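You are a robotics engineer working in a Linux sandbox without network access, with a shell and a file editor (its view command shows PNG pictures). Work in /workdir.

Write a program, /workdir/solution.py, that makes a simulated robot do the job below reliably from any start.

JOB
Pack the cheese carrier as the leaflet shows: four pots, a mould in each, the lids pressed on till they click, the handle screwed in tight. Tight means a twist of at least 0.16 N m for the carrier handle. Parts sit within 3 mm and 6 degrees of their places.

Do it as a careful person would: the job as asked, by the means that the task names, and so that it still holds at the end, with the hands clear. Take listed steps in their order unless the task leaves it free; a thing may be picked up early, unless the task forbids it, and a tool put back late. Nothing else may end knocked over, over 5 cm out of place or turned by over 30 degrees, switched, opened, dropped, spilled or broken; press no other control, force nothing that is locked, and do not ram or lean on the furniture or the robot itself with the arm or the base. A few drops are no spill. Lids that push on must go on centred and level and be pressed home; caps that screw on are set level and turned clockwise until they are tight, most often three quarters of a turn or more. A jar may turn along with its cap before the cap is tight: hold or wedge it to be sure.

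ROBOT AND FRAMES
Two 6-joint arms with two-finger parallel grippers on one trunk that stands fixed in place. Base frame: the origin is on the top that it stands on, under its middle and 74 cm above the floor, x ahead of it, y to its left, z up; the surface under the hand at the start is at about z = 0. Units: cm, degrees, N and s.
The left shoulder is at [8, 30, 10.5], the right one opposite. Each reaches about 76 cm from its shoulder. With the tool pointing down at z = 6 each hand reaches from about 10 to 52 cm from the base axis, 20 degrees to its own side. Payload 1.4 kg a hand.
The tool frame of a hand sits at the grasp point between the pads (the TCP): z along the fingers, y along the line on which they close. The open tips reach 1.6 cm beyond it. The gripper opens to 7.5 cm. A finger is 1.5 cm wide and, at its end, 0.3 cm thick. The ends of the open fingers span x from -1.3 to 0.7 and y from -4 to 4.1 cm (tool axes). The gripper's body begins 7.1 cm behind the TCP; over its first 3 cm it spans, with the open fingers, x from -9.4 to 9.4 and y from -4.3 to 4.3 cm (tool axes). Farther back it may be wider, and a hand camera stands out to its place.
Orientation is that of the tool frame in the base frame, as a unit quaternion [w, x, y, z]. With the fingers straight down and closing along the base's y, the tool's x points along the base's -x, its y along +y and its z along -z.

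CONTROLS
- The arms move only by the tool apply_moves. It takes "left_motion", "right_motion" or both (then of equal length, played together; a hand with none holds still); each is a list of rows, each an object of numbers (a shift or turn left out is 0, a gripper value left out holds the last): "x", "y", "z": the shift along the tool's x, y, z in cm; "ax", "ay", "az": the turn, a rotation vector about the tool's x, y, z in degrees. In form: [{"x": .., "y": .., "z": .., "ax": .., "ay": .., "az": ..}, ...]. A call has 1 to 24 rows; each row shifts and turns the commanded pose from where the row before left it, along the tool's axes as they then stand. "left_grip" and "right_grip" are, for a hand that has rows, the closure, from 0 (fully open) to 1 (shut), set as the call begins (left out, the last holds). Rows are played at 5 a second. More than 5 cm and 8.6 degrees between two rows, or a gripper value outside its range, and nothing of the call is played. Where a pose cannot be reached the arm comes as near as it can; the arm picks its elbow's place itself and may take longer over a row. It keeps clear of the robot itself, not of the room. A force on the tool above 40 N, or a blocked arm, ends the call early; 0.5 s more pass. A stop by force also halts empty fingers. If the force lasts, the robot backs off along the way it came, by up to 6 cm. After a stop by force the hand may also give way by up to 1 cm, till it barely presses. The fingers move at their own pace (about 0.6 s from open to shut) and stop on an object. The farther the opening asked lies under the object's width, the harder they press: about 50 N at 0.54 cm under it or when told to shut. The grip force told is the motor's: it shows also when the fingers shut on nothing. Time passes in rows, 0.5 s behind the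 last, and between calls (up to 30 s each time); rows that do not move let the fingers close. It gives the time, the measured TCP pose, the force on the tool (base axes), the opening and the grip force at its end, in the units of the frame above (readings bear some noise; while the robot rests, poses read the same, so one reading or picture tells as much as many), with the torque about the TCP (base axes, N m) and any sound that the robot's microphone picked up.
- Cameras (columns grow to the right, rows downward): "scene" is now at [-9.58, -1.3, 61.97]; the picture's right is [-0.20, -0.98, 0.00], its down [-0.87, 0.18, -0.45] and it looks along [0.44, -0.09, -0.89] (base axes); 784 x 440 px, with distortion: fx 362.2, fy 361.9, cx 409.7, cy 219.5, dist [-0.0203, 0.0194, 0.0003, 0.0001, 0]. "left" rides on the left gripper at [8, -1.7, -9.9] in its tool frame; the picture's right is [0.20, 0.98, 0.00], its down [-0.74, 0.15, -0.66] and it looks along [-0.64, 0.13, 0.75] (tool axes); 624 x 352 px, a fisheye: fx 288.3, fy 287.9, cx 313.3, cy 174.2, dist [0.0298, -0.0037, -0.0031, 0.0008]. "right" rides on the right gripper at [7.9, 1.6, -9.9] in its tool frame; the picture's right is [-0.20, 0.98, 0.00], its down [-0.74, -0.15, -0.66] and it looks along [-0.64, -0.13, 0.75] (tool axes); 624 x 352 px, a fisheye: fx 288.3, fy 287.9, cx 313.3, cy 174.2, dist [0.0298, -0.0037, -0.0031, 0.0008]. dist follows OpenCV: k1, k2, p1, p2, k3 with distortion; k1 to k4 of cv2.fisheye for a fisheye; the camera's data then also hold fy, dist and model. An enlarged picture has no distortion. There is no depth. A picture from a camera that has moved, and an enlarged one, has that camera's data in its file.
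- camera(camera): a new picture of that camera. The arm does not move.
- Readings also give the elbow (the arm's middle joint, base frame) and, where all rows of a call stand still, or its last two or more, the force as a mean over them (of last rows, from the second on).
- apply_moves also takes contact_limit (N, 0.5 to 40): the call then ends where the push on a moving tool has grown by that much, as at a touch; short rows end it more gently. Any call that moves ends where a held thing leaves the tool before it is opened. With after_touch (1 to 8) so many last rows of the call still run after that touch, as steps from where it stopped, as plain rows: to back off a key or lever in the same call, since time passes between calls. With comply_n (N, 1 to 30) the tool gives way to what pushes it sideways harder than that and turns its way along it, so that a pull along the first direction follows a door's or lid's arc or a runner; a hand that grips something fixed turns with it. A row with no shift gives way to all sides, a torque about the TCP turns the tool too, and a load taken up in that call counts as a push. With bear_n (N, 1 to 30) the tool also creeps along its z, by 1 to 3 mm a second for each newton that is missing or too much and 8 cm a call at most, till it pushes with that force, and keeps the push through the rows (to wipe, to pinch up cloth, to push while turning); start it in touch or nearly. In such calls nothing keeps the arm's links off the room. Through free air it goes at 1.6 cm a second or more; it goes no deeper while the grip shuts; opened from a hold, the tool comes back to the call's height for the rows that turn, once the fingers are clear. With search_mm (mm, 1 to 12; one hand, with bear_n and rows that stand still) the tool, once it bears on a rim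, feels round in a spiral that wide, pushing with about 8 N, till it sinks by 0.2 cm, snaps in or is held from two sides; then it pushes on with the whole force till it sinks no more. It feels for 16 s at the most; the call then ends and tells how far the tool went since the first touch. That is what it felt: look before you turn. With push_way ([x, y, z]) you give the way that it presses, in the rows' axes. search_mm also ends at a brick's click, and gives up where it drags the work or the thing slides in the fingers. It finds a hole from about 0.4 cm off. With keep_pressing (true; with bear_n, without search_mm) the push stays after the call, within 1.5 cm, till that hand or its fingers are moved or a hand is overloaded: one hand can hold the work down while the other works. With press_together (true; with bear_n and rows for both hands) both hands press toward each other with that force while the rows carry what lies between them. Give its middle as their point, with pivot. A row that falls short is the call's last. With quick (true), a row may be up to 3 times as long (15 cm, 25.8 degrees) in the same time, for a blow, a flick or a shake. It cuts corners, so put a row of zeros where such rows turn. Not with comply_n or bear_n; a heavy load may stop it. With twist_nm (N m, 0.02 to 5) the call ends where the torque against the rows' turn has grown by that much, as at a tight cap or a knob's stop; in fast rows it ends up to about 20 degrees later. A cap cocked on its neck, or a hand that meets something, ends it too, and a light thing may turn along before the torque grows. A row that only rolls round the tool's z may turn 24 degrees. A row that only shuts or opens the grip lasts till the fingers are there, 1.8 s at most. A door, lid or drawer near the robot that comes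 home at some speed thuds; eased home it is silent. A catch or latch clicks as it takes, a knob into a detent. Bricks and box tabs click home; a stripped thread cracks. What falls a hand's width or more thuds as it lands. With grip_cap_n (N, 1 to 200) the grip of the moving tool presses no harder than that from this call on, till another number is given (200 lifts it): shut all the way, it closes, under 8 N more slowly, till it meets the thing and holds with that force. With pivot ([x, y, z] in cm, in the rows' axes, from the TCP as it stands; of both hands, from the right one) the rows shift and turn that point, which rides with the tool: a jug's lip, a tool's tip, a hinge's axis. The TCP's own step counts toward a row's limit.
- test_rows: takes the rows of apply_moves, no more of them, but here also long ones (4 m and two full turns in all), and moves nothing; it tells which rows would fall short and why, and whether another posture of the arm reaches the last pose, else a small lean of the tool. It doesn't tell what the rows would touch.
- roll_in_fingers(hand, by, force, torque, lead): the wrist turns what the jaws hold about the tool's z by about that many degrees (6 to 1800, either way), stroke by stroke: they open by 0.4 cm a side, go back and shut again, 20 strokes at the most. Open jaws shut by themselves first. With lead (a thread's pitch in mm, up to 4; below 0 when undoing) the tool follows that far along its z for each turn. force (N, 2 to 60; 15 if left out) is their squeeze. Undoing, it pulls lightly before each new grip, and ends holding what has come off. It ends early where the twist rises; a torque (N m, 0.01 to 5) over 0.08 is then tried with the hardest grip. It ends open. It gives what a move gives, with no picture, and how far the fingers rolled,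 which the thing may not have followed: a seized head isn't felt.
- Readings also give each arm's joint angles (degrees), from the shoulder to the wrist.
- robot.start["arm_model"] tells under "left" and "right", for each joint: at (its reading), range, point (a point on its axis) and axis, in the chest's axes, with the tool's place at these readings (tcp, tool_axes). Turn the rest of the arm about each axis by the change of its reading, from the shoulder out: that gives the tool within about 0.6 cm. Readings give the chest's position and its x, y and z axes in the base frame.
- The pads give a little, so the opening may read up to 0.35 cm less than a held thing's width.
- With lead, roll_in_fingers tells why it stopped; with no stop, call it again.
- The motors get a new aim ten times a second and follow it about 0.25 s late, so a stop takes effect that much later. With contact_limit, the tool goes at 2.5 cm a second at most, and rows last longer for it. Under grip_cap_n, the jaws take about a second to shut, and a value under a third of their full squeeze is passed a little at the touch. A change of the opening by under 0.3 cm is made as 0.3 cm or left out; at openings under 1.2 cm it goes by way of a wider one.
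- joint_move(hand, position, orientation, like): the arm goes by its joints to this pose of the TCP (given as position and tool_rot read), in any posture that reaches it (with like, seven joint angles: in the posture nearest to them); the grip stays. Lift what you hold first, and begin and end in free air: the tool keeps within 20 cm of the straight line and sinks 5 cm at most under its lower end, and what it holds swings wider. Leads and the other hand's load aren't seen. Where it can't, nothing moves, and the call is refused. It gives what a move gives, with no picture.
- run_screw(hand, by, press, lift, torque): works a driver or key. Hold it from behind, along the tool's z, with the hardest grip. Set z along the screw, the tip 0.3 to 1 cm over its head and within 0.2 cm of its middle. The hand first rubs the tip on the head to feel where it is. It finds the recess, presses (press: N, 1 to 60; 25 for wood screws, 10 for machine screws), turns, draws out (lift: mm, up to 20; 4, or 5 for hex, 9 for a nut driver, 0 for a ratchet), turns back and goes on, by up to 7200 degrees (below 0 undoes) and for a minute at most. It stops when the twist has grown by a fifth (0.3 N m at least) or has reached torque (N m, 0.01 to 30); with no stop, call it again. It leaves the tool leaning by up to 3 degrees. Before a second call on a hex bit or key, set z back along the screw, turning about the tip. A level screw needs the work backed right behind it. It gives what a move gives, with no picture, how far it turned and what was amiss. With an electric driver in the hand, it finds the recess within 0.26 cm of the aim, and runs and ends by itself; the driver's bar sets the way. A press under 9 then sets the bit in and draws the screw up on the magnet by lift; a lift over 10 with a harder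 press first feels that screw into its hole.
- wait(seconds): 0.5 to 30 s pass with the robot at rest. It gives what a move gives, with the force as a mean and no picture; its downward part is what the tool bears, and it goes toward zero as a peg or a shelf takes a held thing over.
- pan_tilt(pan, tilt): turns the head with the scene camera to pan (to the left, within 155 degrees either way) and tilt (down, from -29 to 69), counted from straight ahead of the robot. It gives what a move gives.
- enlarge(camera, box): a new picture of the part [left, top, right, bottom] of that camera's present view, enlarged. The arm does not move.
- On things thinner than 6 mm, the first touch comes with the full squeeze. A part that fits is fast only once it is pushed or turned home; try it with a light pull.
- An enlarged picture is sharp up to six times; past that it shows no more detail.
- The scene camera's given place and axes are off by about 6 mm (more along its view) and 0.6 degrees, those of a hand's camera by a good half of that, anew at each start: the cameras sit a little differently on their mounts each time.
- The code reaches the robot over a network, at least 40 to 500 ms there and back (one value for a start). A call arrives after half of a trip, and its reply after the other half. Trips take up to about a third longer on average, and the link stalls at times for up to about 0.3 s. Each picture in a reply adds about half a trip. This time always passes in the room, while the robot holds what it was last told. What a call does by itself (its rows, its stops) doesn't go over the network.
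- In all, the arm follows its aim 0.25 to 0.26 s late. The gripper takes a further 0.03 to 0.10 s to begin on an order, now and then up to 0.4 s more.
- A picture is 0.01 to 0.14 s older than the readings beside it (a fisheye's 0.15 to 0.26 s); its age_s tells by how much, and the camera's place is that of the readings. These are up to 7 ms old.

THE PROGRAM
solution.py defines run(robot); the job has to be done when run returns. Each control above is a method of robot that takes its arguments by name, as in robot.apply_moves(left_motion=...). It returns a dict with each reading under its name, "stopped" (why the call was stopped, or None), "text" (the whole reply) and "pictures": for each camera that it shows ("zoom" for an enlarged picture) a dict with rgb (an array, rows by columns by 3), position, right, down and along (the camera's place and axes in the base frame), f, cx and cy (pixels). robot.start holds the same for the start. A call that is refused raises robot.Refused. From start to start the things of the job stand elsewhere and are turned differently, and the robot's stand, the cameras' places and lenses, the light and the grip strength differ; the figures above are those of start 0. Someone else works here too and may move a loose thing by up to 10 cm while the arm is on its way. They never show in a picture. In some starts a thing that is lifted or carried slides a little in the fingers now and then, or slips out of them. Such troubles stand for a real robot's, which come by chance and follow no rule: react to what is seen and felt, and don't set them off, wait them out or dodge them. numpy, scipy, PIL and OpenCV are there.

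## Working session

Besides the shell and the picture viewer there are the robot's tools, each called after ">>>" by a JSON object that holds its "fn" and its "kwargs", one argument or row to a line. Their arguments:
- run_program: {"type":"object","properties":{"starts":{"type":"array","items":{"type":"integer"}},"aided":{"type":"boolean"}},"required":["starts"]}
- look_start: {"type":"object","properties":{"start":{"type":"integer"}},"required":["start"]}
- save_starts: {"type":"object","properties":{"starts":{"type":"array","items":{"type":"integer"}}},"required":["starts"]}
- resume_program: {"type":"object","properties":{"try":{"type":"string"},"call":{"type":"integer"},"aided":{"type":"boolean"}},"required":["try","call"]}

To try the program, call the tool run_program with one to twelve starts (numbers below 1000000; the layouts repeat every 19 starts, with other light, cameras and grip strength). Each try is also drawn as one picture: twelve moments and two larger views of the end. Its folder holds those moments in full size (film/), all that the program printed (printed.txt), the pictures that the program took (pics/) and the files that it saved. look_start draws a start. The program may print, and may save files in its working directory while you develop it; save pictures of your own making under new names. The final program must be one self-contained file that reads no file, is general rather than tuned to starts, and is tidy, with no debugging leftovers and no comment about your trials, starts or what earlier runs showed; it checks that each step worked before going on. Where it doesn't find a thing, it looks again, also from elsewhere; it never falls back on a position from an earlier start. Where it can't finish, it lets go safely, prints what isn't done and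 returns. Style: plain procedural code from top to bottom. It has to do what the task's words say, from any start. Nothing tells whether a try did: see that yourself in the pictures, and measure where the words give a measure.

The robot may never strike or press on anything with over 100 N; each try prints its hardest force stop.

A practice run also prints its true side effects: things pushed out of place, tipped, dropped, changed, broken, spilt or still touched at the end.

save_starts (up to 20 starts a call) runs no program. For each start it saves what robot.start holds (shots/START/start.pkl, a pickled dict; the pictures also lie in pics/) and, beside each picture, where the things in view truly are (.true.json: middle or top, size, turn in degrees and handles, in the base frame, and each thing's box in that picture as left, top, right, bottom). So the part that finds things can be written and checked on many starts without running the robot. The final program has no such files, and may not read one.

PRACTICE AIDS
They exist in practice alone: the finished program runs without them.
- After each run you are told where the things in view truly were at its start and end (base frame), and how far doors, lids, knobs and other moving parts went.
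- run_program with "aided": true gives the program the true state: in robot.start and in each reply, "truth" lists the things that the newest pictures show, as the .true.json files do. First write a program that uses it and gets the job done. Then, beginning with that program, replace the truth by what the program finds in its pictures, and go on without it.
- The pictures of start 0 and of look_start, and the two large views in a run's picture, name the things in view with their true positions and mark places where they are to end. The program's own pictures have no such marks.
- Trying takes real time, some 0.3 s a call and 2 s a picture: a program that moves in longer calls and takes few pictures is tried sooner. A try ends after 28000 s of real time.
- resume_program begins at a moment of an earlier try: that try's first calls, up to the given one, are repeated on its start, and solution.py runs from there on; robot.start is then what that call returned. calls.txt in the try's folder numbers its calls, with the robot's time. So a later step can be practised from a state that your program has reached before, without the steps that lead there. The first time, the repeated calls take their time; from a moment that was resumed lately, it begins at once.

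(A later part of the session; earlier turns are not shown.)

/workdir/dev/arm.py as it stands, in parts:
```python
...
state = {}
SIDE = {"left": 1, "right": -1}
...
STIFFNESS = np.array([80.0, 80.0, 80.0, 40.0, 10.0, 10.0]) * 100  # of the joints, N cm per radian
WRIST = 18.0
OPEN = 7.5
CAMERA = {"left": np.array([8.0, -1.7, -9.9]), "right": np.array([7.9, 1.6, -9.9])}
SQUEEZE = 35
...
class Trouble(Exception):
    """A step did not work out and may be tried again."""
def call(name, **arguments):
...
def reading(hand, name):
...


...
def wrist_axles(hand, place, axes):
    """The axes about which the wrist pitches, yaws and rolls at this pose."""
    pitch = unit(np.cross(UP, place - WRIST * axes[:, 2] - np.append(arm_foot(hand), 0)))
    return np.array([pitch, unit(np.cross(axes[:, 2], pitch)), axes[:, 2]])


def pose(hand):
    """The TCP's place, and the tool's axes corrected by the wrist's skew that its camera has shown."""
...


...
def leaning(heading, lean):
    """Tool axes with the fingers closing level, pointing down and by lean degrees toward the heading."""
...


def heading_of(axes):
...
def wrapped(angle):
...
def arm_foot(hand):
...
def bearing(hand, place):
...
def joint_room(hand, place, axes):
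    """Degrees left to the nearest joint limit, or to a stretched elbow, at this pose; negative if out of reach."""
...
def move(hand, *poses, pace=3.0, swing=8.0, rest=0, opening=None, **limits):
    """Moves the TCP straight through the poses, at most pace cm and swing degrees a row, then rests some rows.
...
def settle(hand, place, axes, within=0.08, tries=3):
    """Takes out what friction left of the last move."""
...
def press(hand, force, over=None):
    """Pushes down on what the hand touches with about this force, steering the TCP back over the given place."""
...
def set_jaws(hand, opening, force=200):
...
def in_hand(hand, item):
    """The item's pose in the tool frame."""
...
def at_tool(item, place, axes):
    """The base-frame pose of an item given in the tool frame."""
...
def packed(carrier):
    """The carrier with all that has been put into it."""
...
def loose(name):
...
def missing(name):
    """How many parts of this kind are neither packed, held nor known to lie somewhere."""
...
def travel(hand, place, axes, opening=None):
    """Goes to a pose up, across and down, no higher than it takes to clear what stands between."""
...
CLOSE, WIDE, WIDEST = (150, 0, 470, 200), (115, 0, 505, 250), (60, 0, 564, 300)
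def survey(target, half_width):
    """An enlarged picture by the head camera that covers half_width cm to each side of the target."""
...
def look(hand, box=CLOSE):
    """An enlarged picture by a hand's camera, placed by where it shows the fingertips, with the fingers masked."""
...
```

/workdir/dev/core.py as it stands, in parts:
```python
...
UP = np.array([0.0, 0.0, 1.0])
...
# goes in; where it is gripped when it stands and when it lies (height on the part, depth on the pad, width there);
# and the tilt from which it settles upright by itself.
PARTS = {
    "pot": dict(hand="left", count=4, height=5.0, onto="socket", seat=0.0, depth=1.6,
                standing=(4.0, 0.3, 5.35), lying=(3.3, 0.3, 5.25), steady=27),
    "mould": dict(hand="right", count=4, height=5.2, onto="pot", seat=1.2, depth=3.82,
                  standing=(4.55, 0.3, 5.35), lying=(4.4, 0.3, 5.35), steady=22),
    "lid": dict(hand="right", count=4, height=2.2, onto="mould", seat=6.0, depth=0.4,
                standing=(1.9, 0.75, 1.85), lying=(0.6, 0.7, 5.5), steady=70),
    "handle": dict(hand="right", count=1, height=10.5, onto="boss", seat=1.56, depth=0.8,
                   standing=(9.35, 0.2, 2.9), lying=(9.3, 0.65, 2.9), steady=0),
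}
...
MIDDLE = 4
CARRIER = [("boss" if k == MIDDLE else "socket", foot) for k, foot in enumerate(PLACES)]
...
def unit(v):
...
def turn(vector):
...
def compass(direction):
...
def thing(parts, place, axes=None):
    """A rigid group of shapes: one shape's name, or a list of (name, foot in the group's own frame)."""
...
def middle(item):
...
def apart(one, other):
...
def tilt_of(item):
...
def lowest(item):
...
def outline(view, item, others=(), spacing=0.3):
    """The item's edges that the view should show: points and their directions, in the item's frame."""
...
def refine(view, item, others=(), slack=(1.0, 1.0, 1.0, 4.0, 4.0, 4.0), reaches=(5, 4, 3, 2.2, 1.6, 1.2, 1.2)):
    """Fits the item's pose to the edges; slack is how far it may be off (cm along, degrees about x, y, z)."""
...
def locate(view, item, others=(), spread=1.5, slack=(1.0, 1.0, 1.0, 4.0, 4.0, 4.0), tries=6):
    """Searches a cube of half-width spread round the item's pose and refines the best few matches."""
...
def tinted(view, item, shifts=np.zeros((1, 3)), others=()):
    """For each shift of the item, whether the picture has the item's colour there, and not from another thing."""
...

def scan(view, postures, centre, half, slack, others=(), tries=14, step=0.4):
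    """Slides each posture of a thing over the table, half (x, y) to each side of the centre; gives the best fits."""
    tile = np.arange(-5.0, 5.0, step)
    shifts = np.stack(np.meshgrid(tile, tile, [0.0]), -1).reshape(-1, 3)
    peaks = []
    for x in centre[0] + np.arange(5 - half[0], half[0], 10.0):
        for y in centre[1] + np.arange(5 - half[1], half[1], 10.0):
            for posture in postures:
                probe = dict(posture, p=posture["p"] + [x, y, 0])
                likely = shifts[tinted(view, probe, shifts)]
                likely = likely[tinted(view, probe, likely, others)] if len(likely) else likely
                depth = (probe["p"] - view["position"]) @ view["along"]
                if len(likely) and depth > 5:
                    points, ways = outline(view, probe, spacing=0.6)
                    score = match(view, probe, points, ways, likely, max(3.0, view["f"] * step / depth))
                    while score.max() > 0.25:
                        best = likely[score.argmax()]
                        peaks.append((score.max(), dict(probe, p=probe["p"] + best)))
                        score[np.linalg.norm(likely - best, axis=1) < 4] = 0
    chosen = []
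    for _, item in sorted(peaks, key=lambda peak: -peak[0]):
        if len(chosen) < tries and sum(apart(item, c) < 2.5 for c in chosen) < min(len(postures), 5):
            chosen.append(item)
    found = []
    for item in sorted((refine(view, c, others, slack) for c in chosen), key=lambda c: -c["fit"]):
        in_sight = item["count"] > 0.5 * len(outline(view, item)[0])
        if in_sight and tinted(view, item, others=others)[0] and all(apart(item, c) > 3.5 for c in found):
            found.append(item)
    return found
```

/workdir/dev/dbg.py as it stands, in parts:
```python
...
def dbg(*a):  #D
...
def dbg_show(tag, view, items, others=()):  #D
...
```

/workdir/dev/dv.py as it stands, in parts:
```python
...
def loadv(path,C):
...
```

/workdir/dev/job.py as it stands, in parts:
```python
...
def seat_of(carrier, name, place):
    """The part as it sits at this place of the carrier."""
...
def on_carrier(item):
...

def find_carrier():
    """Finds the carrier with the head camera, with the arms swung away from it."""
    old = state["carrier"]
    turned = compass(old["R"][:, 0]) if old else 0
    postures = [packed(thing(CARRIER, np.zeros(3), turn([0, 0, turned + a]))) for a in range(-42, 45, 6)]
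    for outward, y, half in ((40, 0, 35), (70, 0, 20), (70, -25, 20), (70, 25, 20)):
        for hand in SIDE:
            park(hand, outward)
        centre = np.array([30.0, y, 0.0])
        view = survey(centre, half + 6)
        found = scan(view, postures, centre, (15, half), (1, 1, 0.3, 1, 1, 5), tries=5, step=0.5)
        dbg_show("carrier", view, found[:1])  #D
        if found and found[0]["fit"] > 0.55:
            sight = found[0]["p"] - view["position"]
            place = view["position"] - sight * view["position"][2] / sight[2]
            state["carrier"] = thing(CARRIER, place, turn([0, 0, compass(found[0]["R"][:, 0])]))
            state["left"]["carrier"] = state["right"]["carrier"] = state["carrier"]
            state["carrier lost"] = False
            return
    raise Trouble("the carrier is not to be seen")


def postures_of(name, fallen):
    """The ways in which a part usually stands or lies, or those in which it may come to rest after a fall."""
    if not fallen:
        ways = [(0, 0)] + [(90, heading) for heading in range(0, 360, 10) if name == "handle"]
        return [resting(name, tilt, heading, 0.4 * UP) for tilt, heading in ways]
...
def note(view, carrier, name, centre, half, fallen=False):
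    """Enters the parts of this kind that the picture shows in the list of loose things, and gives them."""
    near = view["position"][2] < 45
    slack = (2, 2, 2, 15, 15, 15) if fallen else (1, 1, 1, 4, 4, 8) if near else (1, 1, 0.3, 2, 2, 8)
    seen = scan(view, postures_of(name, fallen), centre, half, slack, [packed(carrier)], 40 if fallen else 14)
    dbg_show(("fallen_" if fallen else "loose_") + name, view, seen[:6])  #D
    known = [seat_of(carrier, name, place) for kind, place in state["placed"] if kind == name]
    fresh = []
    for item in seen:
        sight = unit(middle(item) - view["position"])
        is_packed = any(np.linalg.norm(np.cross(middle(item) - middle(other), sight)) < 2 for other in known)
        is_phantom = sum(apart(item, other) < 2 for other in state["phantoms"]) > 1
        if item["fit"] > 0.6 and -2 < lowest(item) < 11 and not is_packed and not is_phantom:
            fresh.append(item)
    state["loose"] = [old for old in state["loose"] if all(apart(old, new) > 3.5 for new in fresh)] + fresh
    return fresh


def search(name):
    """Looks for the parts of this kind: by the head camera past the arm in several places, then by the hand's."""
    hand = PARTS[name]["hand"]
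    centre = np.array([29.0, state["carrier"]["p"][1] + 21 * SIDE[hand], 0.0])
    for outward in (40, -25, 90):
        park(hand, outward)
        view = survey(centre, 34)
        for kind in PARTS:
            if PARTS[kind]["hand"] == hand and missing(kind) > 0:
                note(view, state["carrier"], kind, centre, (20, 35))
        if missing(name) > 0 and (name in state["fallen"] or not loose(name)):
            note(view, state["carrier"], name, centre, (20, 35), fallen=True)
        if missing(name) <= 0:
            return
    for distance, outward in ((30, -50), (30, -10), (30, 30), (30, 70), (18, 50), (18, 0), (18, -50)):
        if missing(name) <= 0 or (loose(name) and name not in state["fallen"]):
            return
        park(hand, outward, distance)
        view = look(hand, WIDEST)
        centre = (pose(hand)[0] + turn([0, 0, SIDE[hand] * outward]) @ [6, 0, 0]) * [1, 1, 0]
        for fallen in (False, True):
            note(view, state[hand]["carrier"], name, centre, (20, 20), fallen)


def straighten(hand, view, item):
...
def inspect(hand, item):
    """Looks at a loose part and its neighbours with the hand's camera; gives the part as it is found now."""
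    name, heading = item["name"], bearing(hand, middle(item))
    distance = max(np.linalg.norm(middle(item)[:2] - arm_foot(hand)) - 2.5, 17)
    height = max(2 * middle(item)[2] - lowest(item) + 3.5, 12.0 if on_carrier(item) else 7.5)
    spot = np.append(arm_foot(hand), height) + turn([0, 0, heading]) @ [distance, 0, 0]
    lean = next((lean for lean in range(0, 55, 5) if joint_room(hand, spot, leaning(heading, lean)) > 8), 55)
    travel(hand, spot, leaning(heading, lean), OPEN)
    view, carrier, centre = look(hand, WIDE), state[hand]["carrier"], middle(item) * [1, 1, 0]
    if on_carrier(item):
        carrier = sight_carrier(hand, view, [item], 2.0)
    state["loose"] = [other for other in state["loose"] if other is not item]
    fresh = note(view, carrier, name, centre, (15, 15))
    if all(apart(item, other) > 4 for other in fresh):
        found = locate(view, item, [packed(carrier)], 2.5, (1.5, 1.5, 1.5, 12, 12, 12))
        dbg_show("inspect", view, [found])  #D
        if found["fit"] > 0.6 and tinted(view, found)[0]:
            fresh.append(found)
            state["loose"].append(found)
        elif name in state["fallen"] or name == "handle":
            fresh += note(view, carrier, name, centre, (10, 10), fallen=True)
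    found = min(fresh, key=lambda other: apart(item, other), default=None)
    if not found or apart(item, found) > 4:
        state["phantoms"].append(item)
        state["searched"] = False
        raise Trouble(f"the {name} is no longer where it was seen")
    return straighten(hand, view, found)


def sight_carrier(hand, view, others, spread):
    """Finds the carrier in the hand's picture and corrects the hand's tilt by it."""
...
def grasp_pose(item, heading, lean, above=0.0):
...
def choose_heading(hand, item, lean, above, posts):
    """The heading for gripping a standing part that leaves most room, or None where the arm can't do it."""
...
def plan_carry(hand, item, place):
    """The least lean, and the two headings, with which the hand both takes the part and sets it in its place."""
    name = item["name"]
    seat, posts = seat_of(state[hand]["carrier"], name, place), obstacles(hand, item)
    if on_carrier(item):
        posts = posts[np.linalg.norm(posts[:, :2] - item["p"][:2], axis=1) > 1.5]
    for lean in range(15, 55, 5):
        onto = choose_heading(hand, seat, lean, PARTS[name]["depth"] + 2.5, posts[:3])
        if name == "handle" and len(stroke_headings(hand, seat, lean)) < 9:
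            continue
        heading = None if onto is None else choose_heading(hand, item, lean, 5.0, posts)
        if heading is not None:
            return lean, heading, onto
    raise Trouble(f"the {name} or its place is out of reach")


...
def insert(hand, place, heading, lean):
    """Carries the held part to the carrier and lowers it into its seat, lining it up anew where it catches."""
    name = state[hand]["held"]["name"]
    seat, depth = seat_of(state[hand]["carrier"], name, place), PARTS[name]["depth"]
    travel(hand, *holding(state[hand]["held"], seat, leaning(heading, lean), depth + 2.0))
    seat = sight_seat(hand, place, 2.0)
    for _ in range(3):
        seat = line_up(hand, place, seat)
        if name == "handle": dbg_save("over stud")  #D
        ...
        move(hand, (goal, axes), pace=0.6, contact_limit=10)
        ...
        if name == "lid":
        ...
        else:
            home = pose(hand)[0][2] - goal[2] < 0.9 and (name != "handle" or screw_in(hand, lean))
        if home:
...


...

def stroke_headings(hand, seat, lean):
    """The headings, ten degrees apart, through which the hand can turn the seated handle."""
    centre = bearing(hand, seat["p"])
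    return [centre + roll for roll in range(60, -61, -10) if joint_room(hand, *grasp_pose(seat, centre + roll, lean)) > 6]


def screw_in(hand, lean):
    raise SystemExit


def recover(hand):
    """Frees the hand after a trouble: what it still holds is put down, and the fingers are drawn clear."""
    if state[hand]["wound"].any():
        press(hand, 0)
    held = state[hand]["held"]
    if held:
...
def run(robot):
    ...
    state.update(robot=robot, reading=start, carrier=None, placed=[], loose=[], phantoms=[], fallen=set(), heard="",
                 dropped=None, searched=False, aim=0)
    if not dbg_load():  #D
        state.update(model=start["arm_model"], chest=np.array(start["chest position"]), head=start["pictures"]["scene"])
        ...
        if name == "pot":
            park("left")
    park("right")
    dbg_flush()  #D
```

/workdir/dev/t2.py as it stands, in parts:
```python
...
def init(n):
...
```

```bash
cd /workdir/dev; cat > ed.py <<'E'
def sub(f,a,b,n=1):
    s=open(f).read(); assert s.count(a)>=1,(f,a); assert n==0 or s.count(a)==n,(f,a,s.count(a)); open(f,'w').write(s.replace(a,b))
def fn(f,name,new):
    import re
    s=open(f).read(); m=re.search(r'^def '+name+r'\(.*?(?=^\S|\Z)',s,re.S|re.M); 
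    m=re.search(r'^def '+name+r'\([^\n]*\n(?:(?:[ \t][^\n]*)?\n)*',s,re.M); assert m,name
    open(f,'w').write(s[:m.start()]+(new.strip('\n')+'\n\n\n' if new else '')+s[m.end():])
E
python - <<'E'
from ed import *
sub('arm.py','WRIST = 18.0\n','WRIST = np.array([-4.45, 0.0, -16.3])\n')
sub('arm.py','place - WRIST * axes[:, 2] - np.append','place + axes @ WRIST - np.append')
fn('arm.py','park','''
def park(hand, outward, distance=20):
    """Holds the hand out of the way, swung outward by so many degrees, but never beyond the work top's side."""
    room = ROOM_BESIDE[hand] + SIDE[hand] * (state["carrier"]["p"][1] - arm_foot(hand)[1]) if state["carrier"] else 0
    if room < distance:
        outward = min(outward, np.degrees(np.arcsin(max(room / distance, -1))))
    heading = SIDE[hand] * outward
    place = np.append(arm_foot(hand), 17.0) + turn([0, 0, heading]) @ [distance, 0, 0]
    travel(hand, place, leaning(heading, 10), OPEN)
''')
sub('arm.py','OPEN = 7.5\n','# How far to its side of the carrier a hand may roam; on the left a counter stands beside the work top.\nROOM_BESIDE = {"left": 40.0, "right": 58.0}\nOPEN = 7.5\n')
fn('job.py','find_carrier','''
def find_carrier():
    """Finds the carrier with the head camera, which it also serves to tell that camera's true distance."""
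    old = state["carrier"]
    turned = compass(old["R"][:, 0]) if old else 0
    postures = [packed(thing(CARRIER, np.zeros(3), turn([0, 0, turned + a]))) for a in range(-42, 45, 6)]
    for attempt, (y, half) in enumerate(((0, 35), (0, 20), (-25, 20), (25, 20))):
        for hand in SIDE if old or attempt else ():
            park(hand, 30, 16)
        centre = np.array([30.0, y, 0.0])
        view = survey(centre, half + 6)
        found = scan(view, postures, centre, (15, half), (1, 1, 0.3, 1, 1, 5), tries=5, step=0.5)
        dbg_show("carrier", view, found[:1])  #D
        if found and found[0]["fit"] > 0.55:
            carrier = refine(view, found[0], slack=(2, 2, 2, 1, 1, 2))
            sight = carrier["p"] - view["position"]
            offset = float(np.clip(carrier["p"][2] / -unit(sight)[2], -3, 3))
            state["head offset"] -= offset
            dbg("head offset", state["head offset"], carrier["fit"])  #D
            place = view["position"] - sight * view["position"][2] / sight[2]
            state["carrier"] = thing(CARRIER, place, turn([0, 0, compass(carrier["R"][:, 0])]))
            state["left"]["carrier"] = state["right"]["carrier"] = state["carrier"]
            state["carrier lost"] = False
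            return
    raise Trouble("the carrier is not to be seen")
''')
sub('job.py','''            offset = float(np.clip(carrier["p"][2] / -unit(sight)[2], -3, 3))
            state["head offset"] -= offset
''','''            state["head offset"] += float(np.clip(carrier["p"][2] / -unit(sight)[2], -3.5, 3.5))
''')
fn('job.py','search','''
def search(name):
    """Looks for the parts of this kind: by the head camera past the arm in several places, then by the hand's."""
    hand = PARTS[name]["hand"]
    centre = np.array([27.0, state["carrier"]["p"][1] + 22 * SIDE[hand], 0.0])
    for outward in (40, -30, 90, -60):
        park(hand, outward)
        view = survey(centre, 36)
        for kind in PARTS:
            if PARTS[kind]["hand"] == hand and missing(kind) > 0:
                note(view, state["carrier"], kind, centre, (25, 35))
        if missing(name) > 0 and name in state["fallen"]:
            note(view, state["carrier"], name, centre, (25, 35), fallen=True)
        if missing(name) <= 0 or (loose(name) and name not in state["fallen"]):
            return
    for distance, outward in ((30, -50), (30, -10), (30, 30), (30, 70), (16, 100), (16, 50), (16, 0), (16, -50)):
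        park(hand, outward, distance)
        view = look(hand, WIDEST)
        place, axes = pose(hand)
        for fallen in (False, True):
            note(view, state[hand]["carrier"], name, (place - 6 * axes[:, 0]) * [1, 1, 0], (20, 20), fallen)
        if missing(name) <= 0 or (loose(name) and name not in state["fallen"]):
            return
''')
sub('job.py','''        if item["fit"] > 0.6 and -2 < lowest(item) < 11 and not is_packed and not is_phantom:''',
'''        is_resting = -2 < lowest(item) < (11 if on_carrier(item) else 3)
        if item["fit"] > (0.62 if fallen else 0.52) and is_resting and not is_packed and not is_phantom:''')
sub('job.py','''    distance = max(np.linalg.norm(middle(item)[:2] - arm_foot(hand)) - 2.5, 17)
    height = max(2 * middle(item)[2] - lowest(item) + 3.5, 12.0 if on_carrier(item) else 7.5)
    spot = np.append(arm_foot(hand), height) + turn([0, 0, heading]) @ [distance, 0, 0]
    lean = next((lean for lean in range(0, 55, 5) if joint_room(hand, spot, leaning(heading, lean)) > 8), 55)
''','''    distance = np.linalg.norm(middle(item)[:2] - arm_foot(hand)) - 2.5
    height = max(2 * middle(item)[2] - lowest(item) + 3.5, 12.0 if on_carrier(item) else 7.5)
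    spot = np.append(arm_foot(hand), height) + turn([0, 0, heading]) @ [max(distance, 16), 0, 0]
    leans = np.arange(np.clip(3 * (distance - 16), -25, 0), 55, 5)
    lean = next((lean for lean in leans if joint_room(hand, spot, leaning(heading, lean)) > 8), 55)
''')
fn('job.py','stroke_headings','''
def stroke_headings(hand, seat, lean):
    """The headings, five degrees apart and clockwise, through which the hand can turn the seated handle."""
    centre = bearing(hand, seat["p"])
    return [centre + roll for roll in range(60, -61, -5) if joint_room(hand, *grasp_pose(seat, centre + roll, lean)) > 7]


def viewing_heading(hand, seat, lean):
    """Of the first headings of a stroke, the one from which the camera best sees the boss between the pots."""
    def askew(heading):
        place, axes = grasp_pose(seat, heading, lean)
        return abs(wrapped(4 * (compass(place + axes @ CAMERA[hand] - seat["p"]) - compass(state[hand]["carrier"]["R"][:, 0]))))

    return min(stroke_headings(hand, seat, lean)[:-12], key=askew)
''')
sub('job.py','''        onto = choose_heading(hand, seat, lean, PARTS[name]["depth"] + 2.5, posts[:3])
        if name == "handle" and len(stroke_headings(hand, seat, lean)) < 9:
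            continue
''','''        if name != "handle":
            onto = choose_heading(hand, seat, lean, PARTS[name]["depth"] + 2.5, posts[:3])
        else:
            onto = viewing_heading(hand, seat, lean) if len(stroke_headings(hand, seat, lean)) > 20 else None
''')
fn('job.py','screw_in','''
def twist(hand, angle, swing, **limits):
    """Turns the gripped handle clockwise about its own axis; tells whether a limit stopped that."""
    place, axes = pose(hand)
    centre = at_tool(state["knob"], place, axes)["p"] + 9.35 * at_tool(state["knob"], place, axes)["R"][:, 2]
    count = int(np.ceil(abs(angle) / swing))
    spins = [turn([0, 0, -angle * (k + 1) / count]) for k in range(count)]
    return move(hand, *[(centre + spin @ (place - centre), spin @ axes) for spin in spins], swing=8.5, **limits)


def screw_in(hand, lean):
    state["knob"], state[hand]["held"] = state[hand]["held"], None
    seat = seat_of(state[hand]["carrier"], "handle", MIDDLE)
    headings = stroke_headings(hand, seat, lean)
    first = heading_of(pose(hand)[1])
    def sight(tag):
        view = look(hand)
        carrier = sight_carrier(hand, view, [seat], 0.9)
        s = seat_of(carrier, "handle", MIDDLE)
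        found = locate(view, at_tool(state["knob"], *pose(hand)), [packed(carrier)], 0.9)
        dbg_show(tag, view, [found, carrier])
        dbg("HANDLE", tag, found["p"] - s["p"], found["R"][:2, 2] * 57.3, found["fit"], "carrier", carrier["p"], compass(carrier["R"][:, 0]))
        return found
    sight("on")
    press(hand, 5)
    sight("pressed")
    total = 0
    for stroke in range(10):
        h0 = heading_of(pose(hand)[1])
        call("apply_moves", right_motion=[{"z": 0}] * 3)
        stopped = twist(hand, wrapped(h0 - headings[-1]), 6.0, twist_nm=0.15, rest=0)
        total += wrapped(h0 - heading_of(pose(hand)[1]))
        call("apply_moves", right_motion=[{"z": 0}] * 3)
        dbg("STROKE", stroke, total, stopped, pose(hand)[0])
        found = sight("end")
        if stopped:
            for _ in range(8):
                twist(hand, 2, 2.0, rest=2)
                dbg("heading", heading_of(pose(hand)[1]))
                if abs(reading(hand, "torque")[2]) > 0.35: break
            found = sight("tight")
        if stroke == 0 and found["p"][2] - seat_of(state[hand]["carrier"], "handle", MIDDLE)["p"][2] > 0.85: dbg("NOT ENGAGED?")
        press(hand, 0)
        set_jaws(hand, 4.6)
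        state["knob"] = in_hand(hand, found)
        if stopped and stroke > 2: break
        twist(hand, wrapped(heading_of(pose(hand)[1]) - first), 8.0, rest=1)
        found = sight("start")
        found = dict(found, p=found["p"] + 9.35 * (found["R"][:, 2] - UP), R=np.eye(3))
        grasp = grasp_pose(found, first, lean)
        settle(hand, *grasp, within=0.1, tries=2)
        state["knob"] = in_hand(hand, found)
        set_jaws(hand, 0, 20)
        press(hand, 5)
    return True
''')
sub('job.py','''            park("left")
    park("right")''','''            park("left", 20)
    park("right", 20)''')
sub('job.py','''dropped=None, searched=False, aim=0)''','''dropped=None, searched=False, aim=0)
    state["head offset"] = 0.0''')
E
python build.py test; cat > t4.py <<'E'
from t2 import *
R='../runs/009_start7/'
init(7); S.state['head offset']=0
v,its,_=loadv(R+'v004_carrier.pkl',S); c=S.refine(v,its[0],slack=(2,2,2,1,1,2)); s=c['p']-v['position']; off=c['p'][2]/-S.unit(s)[2]; print(c['p'],c['fit'],off)
import builtins
S.dbg_show=lambda tag,view,items,others=(): print('   ',tag,'; '.join(f"{it['p']} {it['R'][:,2]} {it['fit']:.2f}/{it['count']}" for it in items))
for f,placed,names in(('v084_loose_handle',['pot'],['mould','lid','handle']),('v258_loose_handle',['pot','mould','lid'],['handle']),('v273_loose_handle',['pot','mould','lid'],['handle']),('v007_loose_pot',[],['pot'])):
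    v,_,_=loadv(R+f+'.pkl',S); v['position']=v['position']+off*v['along']
    S.state['placed']=[(k,p) for k in placed for p in range(4)]; S.state['loose']=[]
    car=S.thing(S.CARRIER,[31.5,4.5,0])
    for n in names:
        for fallen in(False,True):
            t=time.time(); r=S.note(v,car,n,np.array([27,4+22*S.SIDE[S.PARTS[n]['hand']],0.]),(25,35),fallen); print(f,n,fallen,len(r),round(time.time()-t,1))
for n in (7,10,5,0,2):
    init(n); seat=S.seat_of(S.state['carrier'],'handle',4)
    print(n,[(l,len(S.stroke_headings('right',seat,l))) for l in(5,10,15,20,25,30)],S.bearing('right',seat['p']),S.viewing_heading('right',seat,20))
E
python t4.py
```

```text
[32.48  4.52 -1.89] 0.9437641968801768 -2.252979854247434
    loose_mould [ 39.21 -10.03   0.53] [-0.01 -0.01  1.  ] 0.95/183; [ 39.3  -35.13   0.43] [-0.01  0.    1.  ] 0.86/183; [ 38.92 -26.62   0.31] [ 0.04 -0.02  1.  ] 0.67/184; [ 38.83 -18.3    0.35] [ 0.03 -0.    1.  ] 0.66/183; [34.89 -8.43  0.36] [0.01 0.01 1.  ] 0.34/183; [ 37.11 -30.51   0.41] [-0.01 -0.02  1.  ] 0.27/185
v084_loose_handle mould False 4 0.2
    fallen_mould [ 39.01 -10.     0.79] [-0.01 -0.01  1.  ] 0.96/183; [ 38.84 -18.28   0.98] [-0.01 -0.    1.  ] 0.88/183; [ 39.3  -35.13   0.45] [-0.01  0.    1.  ] 0.86/183; [ 38.82 -26.56   0.98] [-0.01 -0.    1.  ] 0.86/184; [37.97 -9.57  6.3 ] [-0.68  0.04  0.74] 0.69/143; [ 36.22 -25.18   9.3 ] [ 0.53 -0.29 -0.8 ] 0.67/162
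v084_loose_handle mould True 5 10.4
    loose_lid [ 30.76 -18.48   0.48] [-0.01 -0.    1.  ] 0.87/158; [ 30.75 -10.1    0.49] [-0.01 -0.01  1.  ] 0.85/166; [ 30.79 -26.85   0.45] [-0.01  0.    1.  ] 0.82/155; [ 30.78 -35.15   0.47] [-0.01 -0.    1.  ] 0.77/153; [48.89 -9.83  0.42] [-0.01 -0.01  1.  ] 0.30/152; [47.95 -5.35  0.42] [-0.01 -0.01  1.  ] 0.27/151
v084_loose_handle lid False 4 0.1
    fallen_lid [ 31.01 -18.61   1.29] [-0.04  0.04 -1.  ] 0.96/80; [ 30.86 -10.15   1.49] [-0.04  0.03 -1.  ] 0.96/79; [ 31.03 -35.41   1.28] [-0.02  0.06 -1.  ] 0.95/81; [ 29.3  -25.99   2.41] [ 0.77 -0.54 -0.35] 0.93/78; [ 27.97 -33.13   5.5 ] [ 0.03  0.08 -1.  ] 0.89/81; [27.15 -9.49  5.52] [ 0.86 -0.3  -0.41] 0.82/77
v084_loose_handle lid True 6 2.8
    loose_handle [ 22.69 -29.63   1.59] [0.11 0.99 0.02] 0.70/148; [50.86  0.93  1.92] [ 0.02 -1.   -0.01] 0.30/149; [ 50.91 -16.98   2.  ] [ 0.19  0.98 -0.01] 0.29/144; [ 32.07 -17.55   1.81] [-0.94 -0.34  0.01] 0.27/152; [43.49 -6.02  1.9 ] [ 0.95 -0.3  -0.01] 0.26/132; [ 19.23 -18.16   0.36] [-0.   -0.01  1.  ] 0.22/135
v084_loose_handle handle False 1 0.5
    fallen_handle [ 22.82 -29.71   1.34] [0.11 0.99 0.03] 0.70/148; [ 18.94 -18.12  10.47] [ 0.46 -0.26 -0.85] 0.56/81; [ 21.53 -28.24   3.83] [-0.03  0.96  0.27] 0.54/150; [42.28 -4.48 14.9 ] [ 0.48 -0.39 -0.79] 0.51/112; [ 16.85 -17.    14.11] [ 0.46 -0.26 -0.85] 0.51/81; [41.71 -4.5   8.28] [ 0.78 -0.44 -0.44] 0.48/118
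v084_loose_handle handle True 1 2.4
    loose_handle [ 22.84 -29.64   1.61] [0.13 0.99 0.01] 0.65/147; [ 51.42 -16.96   2.01] [ 0.13  0.99 -0.02] 0.29/137; [50.85  0.93  1.92] [ 0.02 -1.   -0.01] 0.28/143; [ 19.13 -18.7    0.38] [0.02 0.04 1.  ] 0.26/135
v258_loose_handle handle False 1 0.6
    fallen_handle [ 18.8  -18.01  10.91] [ 0.47 -0.26 -0.84] 0.74/81; [ 21.49 -28.64   4.04] [ 0.38  0.81 -0.44] 0.65/142; [ 21.82 -28.32   3.76] [-0.04  0.96  0.27] 0.56/149; [ 17.03 -17.07  14.01] [ 0.47 -0.26 -0.84] 0.55/81; [42.29 -4.48 14.88] [ 0.48 -0.39 -0.79] 0.52/111; [ 45.19 -10.23  12.16] [ 0.47  0.33 -0.82] 0.39/118
v258_loose_handle handle True 2 2.8
    loose_handle [ 22.72 -29.6    1.73] [ 0.16  0.99 -0.  ] 0.55/145; [ 51.35 -16.99   2.06] [ 0.15  0.99 -0.03] 0.33/148; [50.88  0.93  1.92] [ 0.02 -1.   -0.01] 0.28/143; [43.46 -5.95  1.9 ] [ 0.95 -0.31 -0.  ] 0.24/133; [ 19.24 -18.2    0.37] [ 0.01 -0.01  1.  ] 0.23/136
v273_loose_handle handle False 1 0.6
    fallen_handle [ 17.04 -17.07  13.99] [ 0.47 -0.26 -0.84] 0.68/64; [42.35 -4.48 14.84] [ 0.47 -0.4  -0.79] 0.54/112; [ 21.78 -28.28   3.85] [-0.04  0.96  0.27] 0.53/149; [ 23.12 -29.71   1.33] [0.04 1.   0.02] 0.52/149; [ 18.78 -17.98  11.  ] [ 0.46 -0.26 -0.85] 0.51/82; [ 44.94 -10.17  12.41] [ 0.47  0.32 -0.82] 0.41/118
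v273_loose_handle handle True 0 2.6
    loose_pot [37.97 18.97  0.49] [ 0.01 -0.    1.  ] 0.94/166; [38.03 35.81  0.4 ] [-0.   -0.01  1.  ] 0.91/166; [37.82 44.06  0.57] [-0.   -0.01  1.  ] 0.89/166; [36.71 26.96  0.41] [ 0. -0.  1.] 0.82/165; [48.03  5.36  0.34] [ 0.03 -0.02  1.  ] 0.42/126; [34.24 41.26  0.36] [0.03 0.02 1.  ] 0.33/166
v007_loose_pot pot False 4 0.1
    fallen_pot [37.79 18.92  0.71] [ 0.01 -0.    1.  ] 0.95/165; [38.98 45.01  4.49] [-0.01 -0.01 -1.  ] 0.85/113; [39.57 36.79  3.8 ] [-0.01  0.   -1.  ] 0.85/114; [38.14 27.64  3.99] [-0.01 -0.   -1.  ] 0.84/114; [35.82 42.57  8.15] [ 0.05  0.07 -1.  ] 0.78/113; [35.33 34.3   3.27] [ 0.06 -0.01  1.  ] 0.77/165
v007_loose_pot pot True 6 3.0
7 [(5, 0), (10, 13), (15, 25), (20, 25), (25, 25), (30, 25)] 52.25013397707805 97.25013397707805
10 [(5, 0), (10, 0), (15, 19), (20, 25), (25, 25), (30, 25)] 50.210673812179884 95.21067381217989
5 [(5, 11), (10, 25), (15, 25), (20, 25), (25, 25), (30, 25)] 47.80606619485247 97.80606619485246
0 [(5, 25), (10, 25), (15, 25), (20, 25), (25, 25), (30, 25)] 41.119214282815086 91.11921428281508
2 [(5, 25), (10, 25), (15, 25), (20, 25), (25, 25), (30, 25)] 27.289257011243862 87.28925701124386
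```

```bash
cd /workdir/dev; python - <<'E'
from ed import *
sub('core.py','''                        peaks.append((score.max(), dict(probe, p=probe["p"] + best)))''','''                        peaks.append(((score.max() - 0.2) * len(points) ** 0.5, dict(probe, p=probe["p"] + best)))''')
sub('core.py','''    for item in sorted((refine(view, c, others, slack) for c in chosen), key=lambda c: -c["fit"]):
        in_sight = item["count"] > 0.5 * len(outline(view, item)[0])
        if in_sight and tinted(view, item, others=others)[0] and all(apart(item, c) > 3.5 for c in found):
''','''    for item in sorted((refine(view, c, others, slack) for c in chosen), key=worth, reverse=True):
        in_sight = item["count"] > 0.5 * len(outline(view, item)[0]) and tinted(view, item, others=others)[0]
        if in_sight and all(apart(item, c) > 3.5 and not in_line(view, item, c) for c in found):
''')
sub('core.py','''def scan(view''','''def worth(item):
    """How much of the picture a fit explains, less what it lacks."""
    return item["count"] * (item["fit"] - 0.45)


def in_line(view, item, other):
    sight = unit(middle(item) - view["position"])
    return np.linalg.norm(np.cross(middle(other) - middle(item), sight)) < 2.3


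def scan(view''')
sub('core.py','''# and the tilt from which it settles upright by itself.''','''# the tilt from which it settles upright by itself, and the tilts at which it can rest on a table.''')
sub('core.py','steady=27)','steady=27, rests=(0, 88, 180))')
sub('core.py','steady=22)','steady=22, rests=(0, 83, 180))')
sub('core.py','steady=70)','steady=70, rests=(0, 143, 180))')
sub('core.py','steady=0)','steady=0, rests=(0, 90))')
sub('job.py','''        sight = unit(middle(item) - view["position"])
        is_packed = any(np.linalg.norm(np.cross(middle(item) - middle(other), sight)) < 2 for other in known)
''','''        is_packed = any(in_line(view, item, other) for other in known)
''')
sub('job.py','''        is_resting = -2 < lowest(item) < (11 if on_carrier(item) else 3)
        if item["fit"] > (0.62 if fallen else 0.52) and''','''        is_flat = min(abs(tilt_of(item) - tilt) for tilt in PARTS[name]["rests"]) < 20
        is_resting = 0 < lowest(item) < 11 if on_carrier(item) else is_flat and -2 < lowest(item) < 3
        if item["fit"] > (0.5 if name == "handle" and not on_carrier(item) else 0.6) and''')
E
python build.py test; python t4.py | head -34 | cut -c1-330; python build.py ../runs/009_start7/state_251.pkl 2400
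```

```text
[32.48  4.52 -1.89] 0.9437641968801768 -2.252979854247434
    loose_mould [ 39.21 -10.03   0.53] [-0.01 -0.01  1.  ] 0.95/183; [ 39.3  -35.13   0.43] [-0.01  0.    1.  ] 0.86/183; [ 38.92 -26.62   0.31] [ 0.04 -0.02  1.  ] 0.67/184; [ 38.83 -18.3    0.35] [ 0.03 -0.    1.  ] 0.66/183; [34.89 -8.43  0.36] [0.01 0.01 1.  ] 0.34/183; [43.31  2.27  0.42] [-0. -0.  1.] 0.28/167
v084_loose_handle mould False 4 0.2
    fallen_mould [ 39.01 -10.     0.79] [-0.01 -0.01  1.  ] 0.96/183; [ 38.84 -18.28   0.98] [-0.01 -0.    1.  ] 0.88/183; [ 39.3  -35.13   0.45] [-0.01  0.    1.  ] 0.86/183; [ 38.82 -26.56   0.98] [-0.01 -0.    1.  ] 0.86/184; [36.57  1.04  2.64] [ 0.72 -0.01  0.7 ] 0.71/139; [33.26  8.42  6.57] [0.75 0.   0.66] 0.75/105
v084_loose_handle mould True 6 11.4
    loose_lid [ 30.76 -18.48   0.48] [-0.01 -0.    1.  ] 0.87/158; [ 30.75 -10.1    0.49] [-0.01 -0.01  1.  ] 0.85/166; [ 30.79 -26.85   0.45] [-0.01  0.    1.  ] 0.82/155; [ 30.78 -35.15   0.47] [-0.01 -0.    1.  ] 0.77/153; [48.89 -9.83  0.42] [-0.01 -0.01  1.  ] 0.30/152; [47.95 -5.35  0.42] [-0.01 -0.01  1.  ] 0.27/151
v084_loose_handle lid False 4 0.1
    fallen_lid [29.52 -9.87  2.27] [ 0.   -0.01  1.  ] 0.87/166; [ 29.75 -18.08   1.98] [ 0.01 -0.03  1.  ] 0.86/165; [ 29.59 -26.14   2.2 ] [ 0.01 -0.02  1.  ] 0.81/157; [ 30.53 -34.95   0.86] [ 0.01 -0.01  1.  ] 0.78/151; [ 49.85 -11.65   7.69] [0.97 0.25 0.03] 0.65/53
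v084_loose_handle lid True 4 2.9
    loose_handle [ 22.69 -29.63   1.59] [0.11 0.99 0.02] 0.70/148; [50.86  0.93  1.92] [ 0.02 -1.   -0.01] 0.30/149; [ 50.91 -16.98   2.  ] [ 0.19  0.98 -0.01] 0.29/144; [43.49 -6.02  1.9 ] [ 0.95 -0.3  -0.01] 0.26/132; [ 32.07 -17.55   1.81] [-0.94 -0.34  0.01] 0.27/152; [ 19.23 -18.16   0.36] [-0.   -0.01  1.  ] 0.22/135
v084_loose_handle handle False 1 0.5
    fallen_handle [ 22.82 -29.71   1.34] [0.11 0.99 0.03] 0.70/148; [ 18.94 -18.12  10.47] [ 0.46 -0.26 -0.85] 0.56/81; [42.28 -4.48 14.9 ] [ 0.48 -0.39 -0.79] 0.51/112; [41.71 -4.5   8.28] [ 0.78 -0.44 -0.44] 0.48/118; [37.42 14.37  9.74] [-0.39 -0.82 -0.42] 0.38/83; [24.83 -3.32  7.91] [ 0.    1.   -0.01] 0.40/156
v084_loose_handle handle True 1 2.2
    loose_handle [ 22.84 -29.64   1.61] [0.13 0.99 0.01] 0.65/147; [ 51.42 -16.96   2.01] [ 0.13  0.99 -0.02] 0.29/137; [50.85  0.93  1.92] [ 0.02 -1.   -0.01] 0.28/143; [ 19.13 -18.7    0.38] [0.02 0.04 1.  ] 0.26/135
v258_loose_handle handle False 1 0.6
    fallen_handle [ 21.49 -28.64   4.04] [ 0.38  0.81 -0.44] 0.65/142; [ 18.8  -18.01  10.91] [ 0.47 -0.26 -0.84] 0.74/81; [42.29 -4.48 14.88] [ 0.48 -0.39 -0.79] 0.52/111; [25.11 -3.3   8.4 ] [-0.    1.   -0.01] 0.35/140; [39.72  5.7   6.22] [0.68 0.05 0.73] 0.26/116
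v258_loose_handle handle True 0 2.7
    loose_handle [ 22.72 -29.6    1.73] [ 0.16  0.99 -0.  ] 0.55/145; [ 51.35 -16.99   2.06] [ 0.15  0.99 -0.03] 0.33/148; [50.88  0.93  1.92] [ 0.02 -1.   -0.01] 0.28/143; [43.46 -5.95  1.9 ] [ 0.95 -0.31 -0.  ] 0.24/133; [ 19.24 -18.2    0.37] [ 0.01 -0.01  1.  ] 0.23/136
v273_loose_handle handle False 1 0.6
    fallen_handle [ 21.42 -28.61   4.08] [ 0.4   0.81 -0.43] 0.57/142; [ 17.04 -17.07  13.99] [ 0.47 -0.26 -0.84] 0.68/64; [42.35 -4.48 14.84] [ 0.47 -0.4  -0.79] 0.54/112; [20.95 -2.55  6.39] [0.3  0.9  0.32] 0.21/150
v273_loose_handle handle True 0 2.8
    loose_pot [37.97 18.97  0.49] [ 0.01 -0.    1.  ] 0.94/166; [38.03 35.81  0.4 ] [-0.   -0.01  1.  ] 0.91/166; [37.82 44.06  0.57] [-0.   -0.01  1.  ] 0.89/166; [36.71 26.96  0.41] [ 0. -0.  1.] 0.82/165; [48.03  5.36  0.34] [ 0.03 -0.02  1.  ] 0.42/126; [34.24 41.26  0.36] [0.03 0.02 1.  ] 0.33/166
v007_loose_pot pot False 4 0.1
    fallen_pot [37.79 18.92  0.71] [ 0.01 -0.    1.  ] 0.95/165; [37.33 43.67  1.09] [0.02 0.01 1.  ] 0.84/166; [36.08 26.66  1.18] [ 0.01 -0.    1.  ] 0.84/165; [37.89 35.72  0.42] [0.04 0.02 1.  ] 0.83/166; [40.75 46.46  6.94] [-0.77 -0.64 -0.07] 0.74/143; [41.44 37.82  6.31] [-0.85 -0.53 -0.  ] 0.66/165
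v007_loose_pot pot True 4 3.2
7 [(5, 0), (10, 13), (15, 25), (20, 25), (25, 25), (30, 25)] 52.25013397707805 97.25013397707805
10 [(5, 0), (10, 0), (15, 19), (20, 25), (25, 25), (30, 25)] 50.210673812179884 95.21067381217989
5 [(5, 11), (10, 25), (15, 25), (20, 25), (25, 25), (30, 25)] 47.80606619485247 97.80606619485246
0 [(5, 25), (10, 25), (15, 25), (20, 25), (25, 25), (30, 25)] 41.119214282815086 91.11921428281508
2 [(5, 25), (10, 25), (15, 25), (20, 25), (25, 25), (30, 25)] 27.289257011243862 87.28925701124386
```

>>> {"fn": "resume_program", "kwargs": {
  "try": "009_start7",
  "call": 251
}}

```text
start 7: the program ran to its end; ended at 586 s after 157 calls; force stops 0; side effects: none; picture: runs/010_start7/film.png
truly, at the start (base frame, cm): cheese carrier middle [32.3, 4.0, 1.9], turned -90.0 degrees; cheese pot middle [39.1, 44.1, 3.1], turned -90.0 degrees; cheese mould middle [39.8, -10.9, 3.2], turned -90.0 degrees; cheese pot middle [39.1, 35.7, 3.1], turned -90.0 degrees; cheese mould middle [39.8, -19.3, 3.2], turned -90.0 degrees; cheese pot middle [37.8, 26.9, 3.1], turned -156.0 degrees; cheese mould middle [39.8, -27.7, 3.2], turned -90.0 degrees; cheese pot middle [39.1, 18.9, 3.1], turned -90.0 degrees; cheese mould middle [39.8, -36.1, 3.2], turned -90.0 degrees; cheese lid middle [31.3, -10.9, 1.7], turned -90.0 degrees; cheese lid middle [31.3, -19.3, 1.7], turned -90.0 degrees; cheese lid middle [31.3, -27.7, 1.7], turned -90.0 degrees; cheese lid middle [31.3, -36.1, 1.7], turned -90.0 degrees; carrier handle middle [23.7, -25.1, 2.1], turned -97.0 degrees; steel tray middle [39.1, 31.5, 0.7], turned -90.0 degrees; steel tray middle [31.8, -23.5, 0.7], turned -90.0 degrees
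truly, at the end (base frame, cm): cheese carrier middle [32.3, 4.0, 1.9], turned -90.0 degrees; cheese pot middle [27.9, 8.5, 3.9], turned -157.0 degrees; cheese mould middle [36.8, 8.5, 5.2], turned -67.0 degrees; cheese pot middle [36.7, 8.4, 3.9], turned -136.0 degrees; cheese mould middle [27.9, 8.6, 5.2], turned -48.0 degrees; cheese pot middle [28.0, -0.4, 3.9], turned 157.0 degrees; cheese mould middle [36.8, -0.4, 5.2], turned -52.0 degrees; cheese pot middle [36.7, -0.4, 3.9], turned -118.0 degrees; cheese mould middle [28.0, -0.3, 5.2], turned -27.0 degrees; cheese lid middle [36.8, 8.5, 8.5], turned -75.0 degrees; cheese lid middle [27.9, 8.6, 8.5], turned -54.0 degrees; cheese lid middle [36.8, -0.4, 8.5], turned -54.0 degrees; cheese lid middle [28.0, -0.3, 8.5], turned -25.0 degrees; carrier handle middle [32.3, 4.0, 8.5], turned 137.0 degrees; steel tray middle [31.8, -23.5, 0.7], turned -90.0 degrees; steel tray middle [39.1, 31.5, 0.7], turned -90.0 degrees
5, -0.02] w 2.88 16.6  
#394 t=564.9 w=1284  right_motion=15 twist_nm=0.15 -> [32.83, 3.2, 12.5] F [-1.7, -3.9, 2.0] T [0.15, -0.03, 0.05] w 2.88 16.3  
#395 t=566.1 w=1288  right_motion=3 -> [32.8, 3.22, 12.52] F [-1.1, -2.5, 2.9] T [0.19, -0.03, 0.03] w 2.88 16.5  
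    STROKE 9 846.06 False [32.8   3.22 12.52]
    level [ 0.95  0.23 -0.15] skew [-3.7   0.72  3.47] q [ 53.  36.  56.  82. 107.  57.] at [33.01  3.15 -0.01]
    v396 end [32.91  3.3   3.16] [-0.01 -0.01  1.  ] fit 0.78/116; [32.96  3.36 -0.01] [-0. -0.  1.] fit 0.64/1154
    HANDLE end [-0.05 -0.06  0.21] [-0.6  -0.53] 0.78 carrier [32.96  3.36 -0.01] -2.04
#397 t=568.6 w=1301  right_motion=4 -> [32.81, 3.23, 12.59] F [0.4, 0.3, 0.1] T [0.12, 0.01, 0.04] w 2.88 16.6  
#398 t=569.6 w=1303  right_motion=1 right_grip=0.39 grip_cap_n=200 -> [32.8, 3.24, 12.58] F [-0.9, -0.7, -0.2] T [-0.01, 0.02, 0.02] w 4.59 0.0  
#399 t=572.6 w=1308  right_motion=12 -> [32.82, 3.42, 12.83] F [-1.1, -1.6, -0.2] T [0.0, -0.02, 0.02] w 4.59 0.0  
    level [-0.93 -0.24 -0.05] skew [-3.13 -0.05  3.31] q [ 51.  32.  62.  72.  82. -27.] at [32.96  3.5  -0.03]
    v400 start [33.04  3.3   3.08] [-0.01 -0.    1.  ] fit 0.79/134; [33.01  3.29 -0.03] [0. 0. 1.] fit 0.74/1078
    HANDLE start [0.02 0.01 0.15] [-0.6  -0.18] 0.79 carrier [33.01  3.29 -0.03] -1.91
#401 t=574.4 w=1314  right_motion=1 -> [33.0, 3.21, 12.36] F [0.9, 0.0, -0.1] T [-0.02, -0.01, 0.01] w 4.59 0.0  
#402 t=575.2 w=1317  right_motion=1 -> [32.86, 3.18, 12.54] F [-0.2, -0.1, 0.4] T [0.0, -0.01, -0.02] w 4.59 0.1  
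#403 t=577.2 w=1321  right_motion=1 right_grip=1.0 grip_cap_n=20 -> [32.93, 3.22, 12.62] F [1.4, 1.6, 0.1] T [-0.04, 0.02, 0.04] w 2.88 16.7  
#404 t=578.6 w=1327  right_motion=4 -> [32.99, 3.22, 12.54] F [-2.3, -2.4, 2.3] T [0.01, -0.18, -0.02] w 2.88 16.5  
#405 t=579.6 w=1330  right_motion=1 right_grip=0.39 grip_cap_n=200 -> [32.78, 2.99, 11.66] F [-0.9, 0.5, 0.3] T [-0.02, -0.04, -0.01] w 4.59 0.0  
#406 t=581.1 w=1332  right_motion=4 -> [32.58, 2.43, 14.95] F [-1.2, -0.8, -0.3] T [0.01, -0.04, -0.02] w 4.59 0.1  
    level [-0.03  0.04 -0.01] skew [-3.08 -0.04  3.32] q [ 50.  32.  58.  78.  81. -28.] at [33.04  3.24  0.  ]
    v407 check [33.03  3.2   3.17] [-0.01 -0.    1.  ] fit 0.85/130; [33.03  3.23  0.  ] [ 0. -0.  1.] fit 0.75/1194
    CHECK handle [-0.   -0.03  0.2 ] [-0.48 -0.1 ]
SAVED handle 407
#408 t=585.8 w=1343  right_motion=16 right_grip=0.0 -> [24.75, -36.77, 16.93] F [0.3, 1.1, -0.3] T [0.02, -0.01, -0.02] w 7.48 0.1
```

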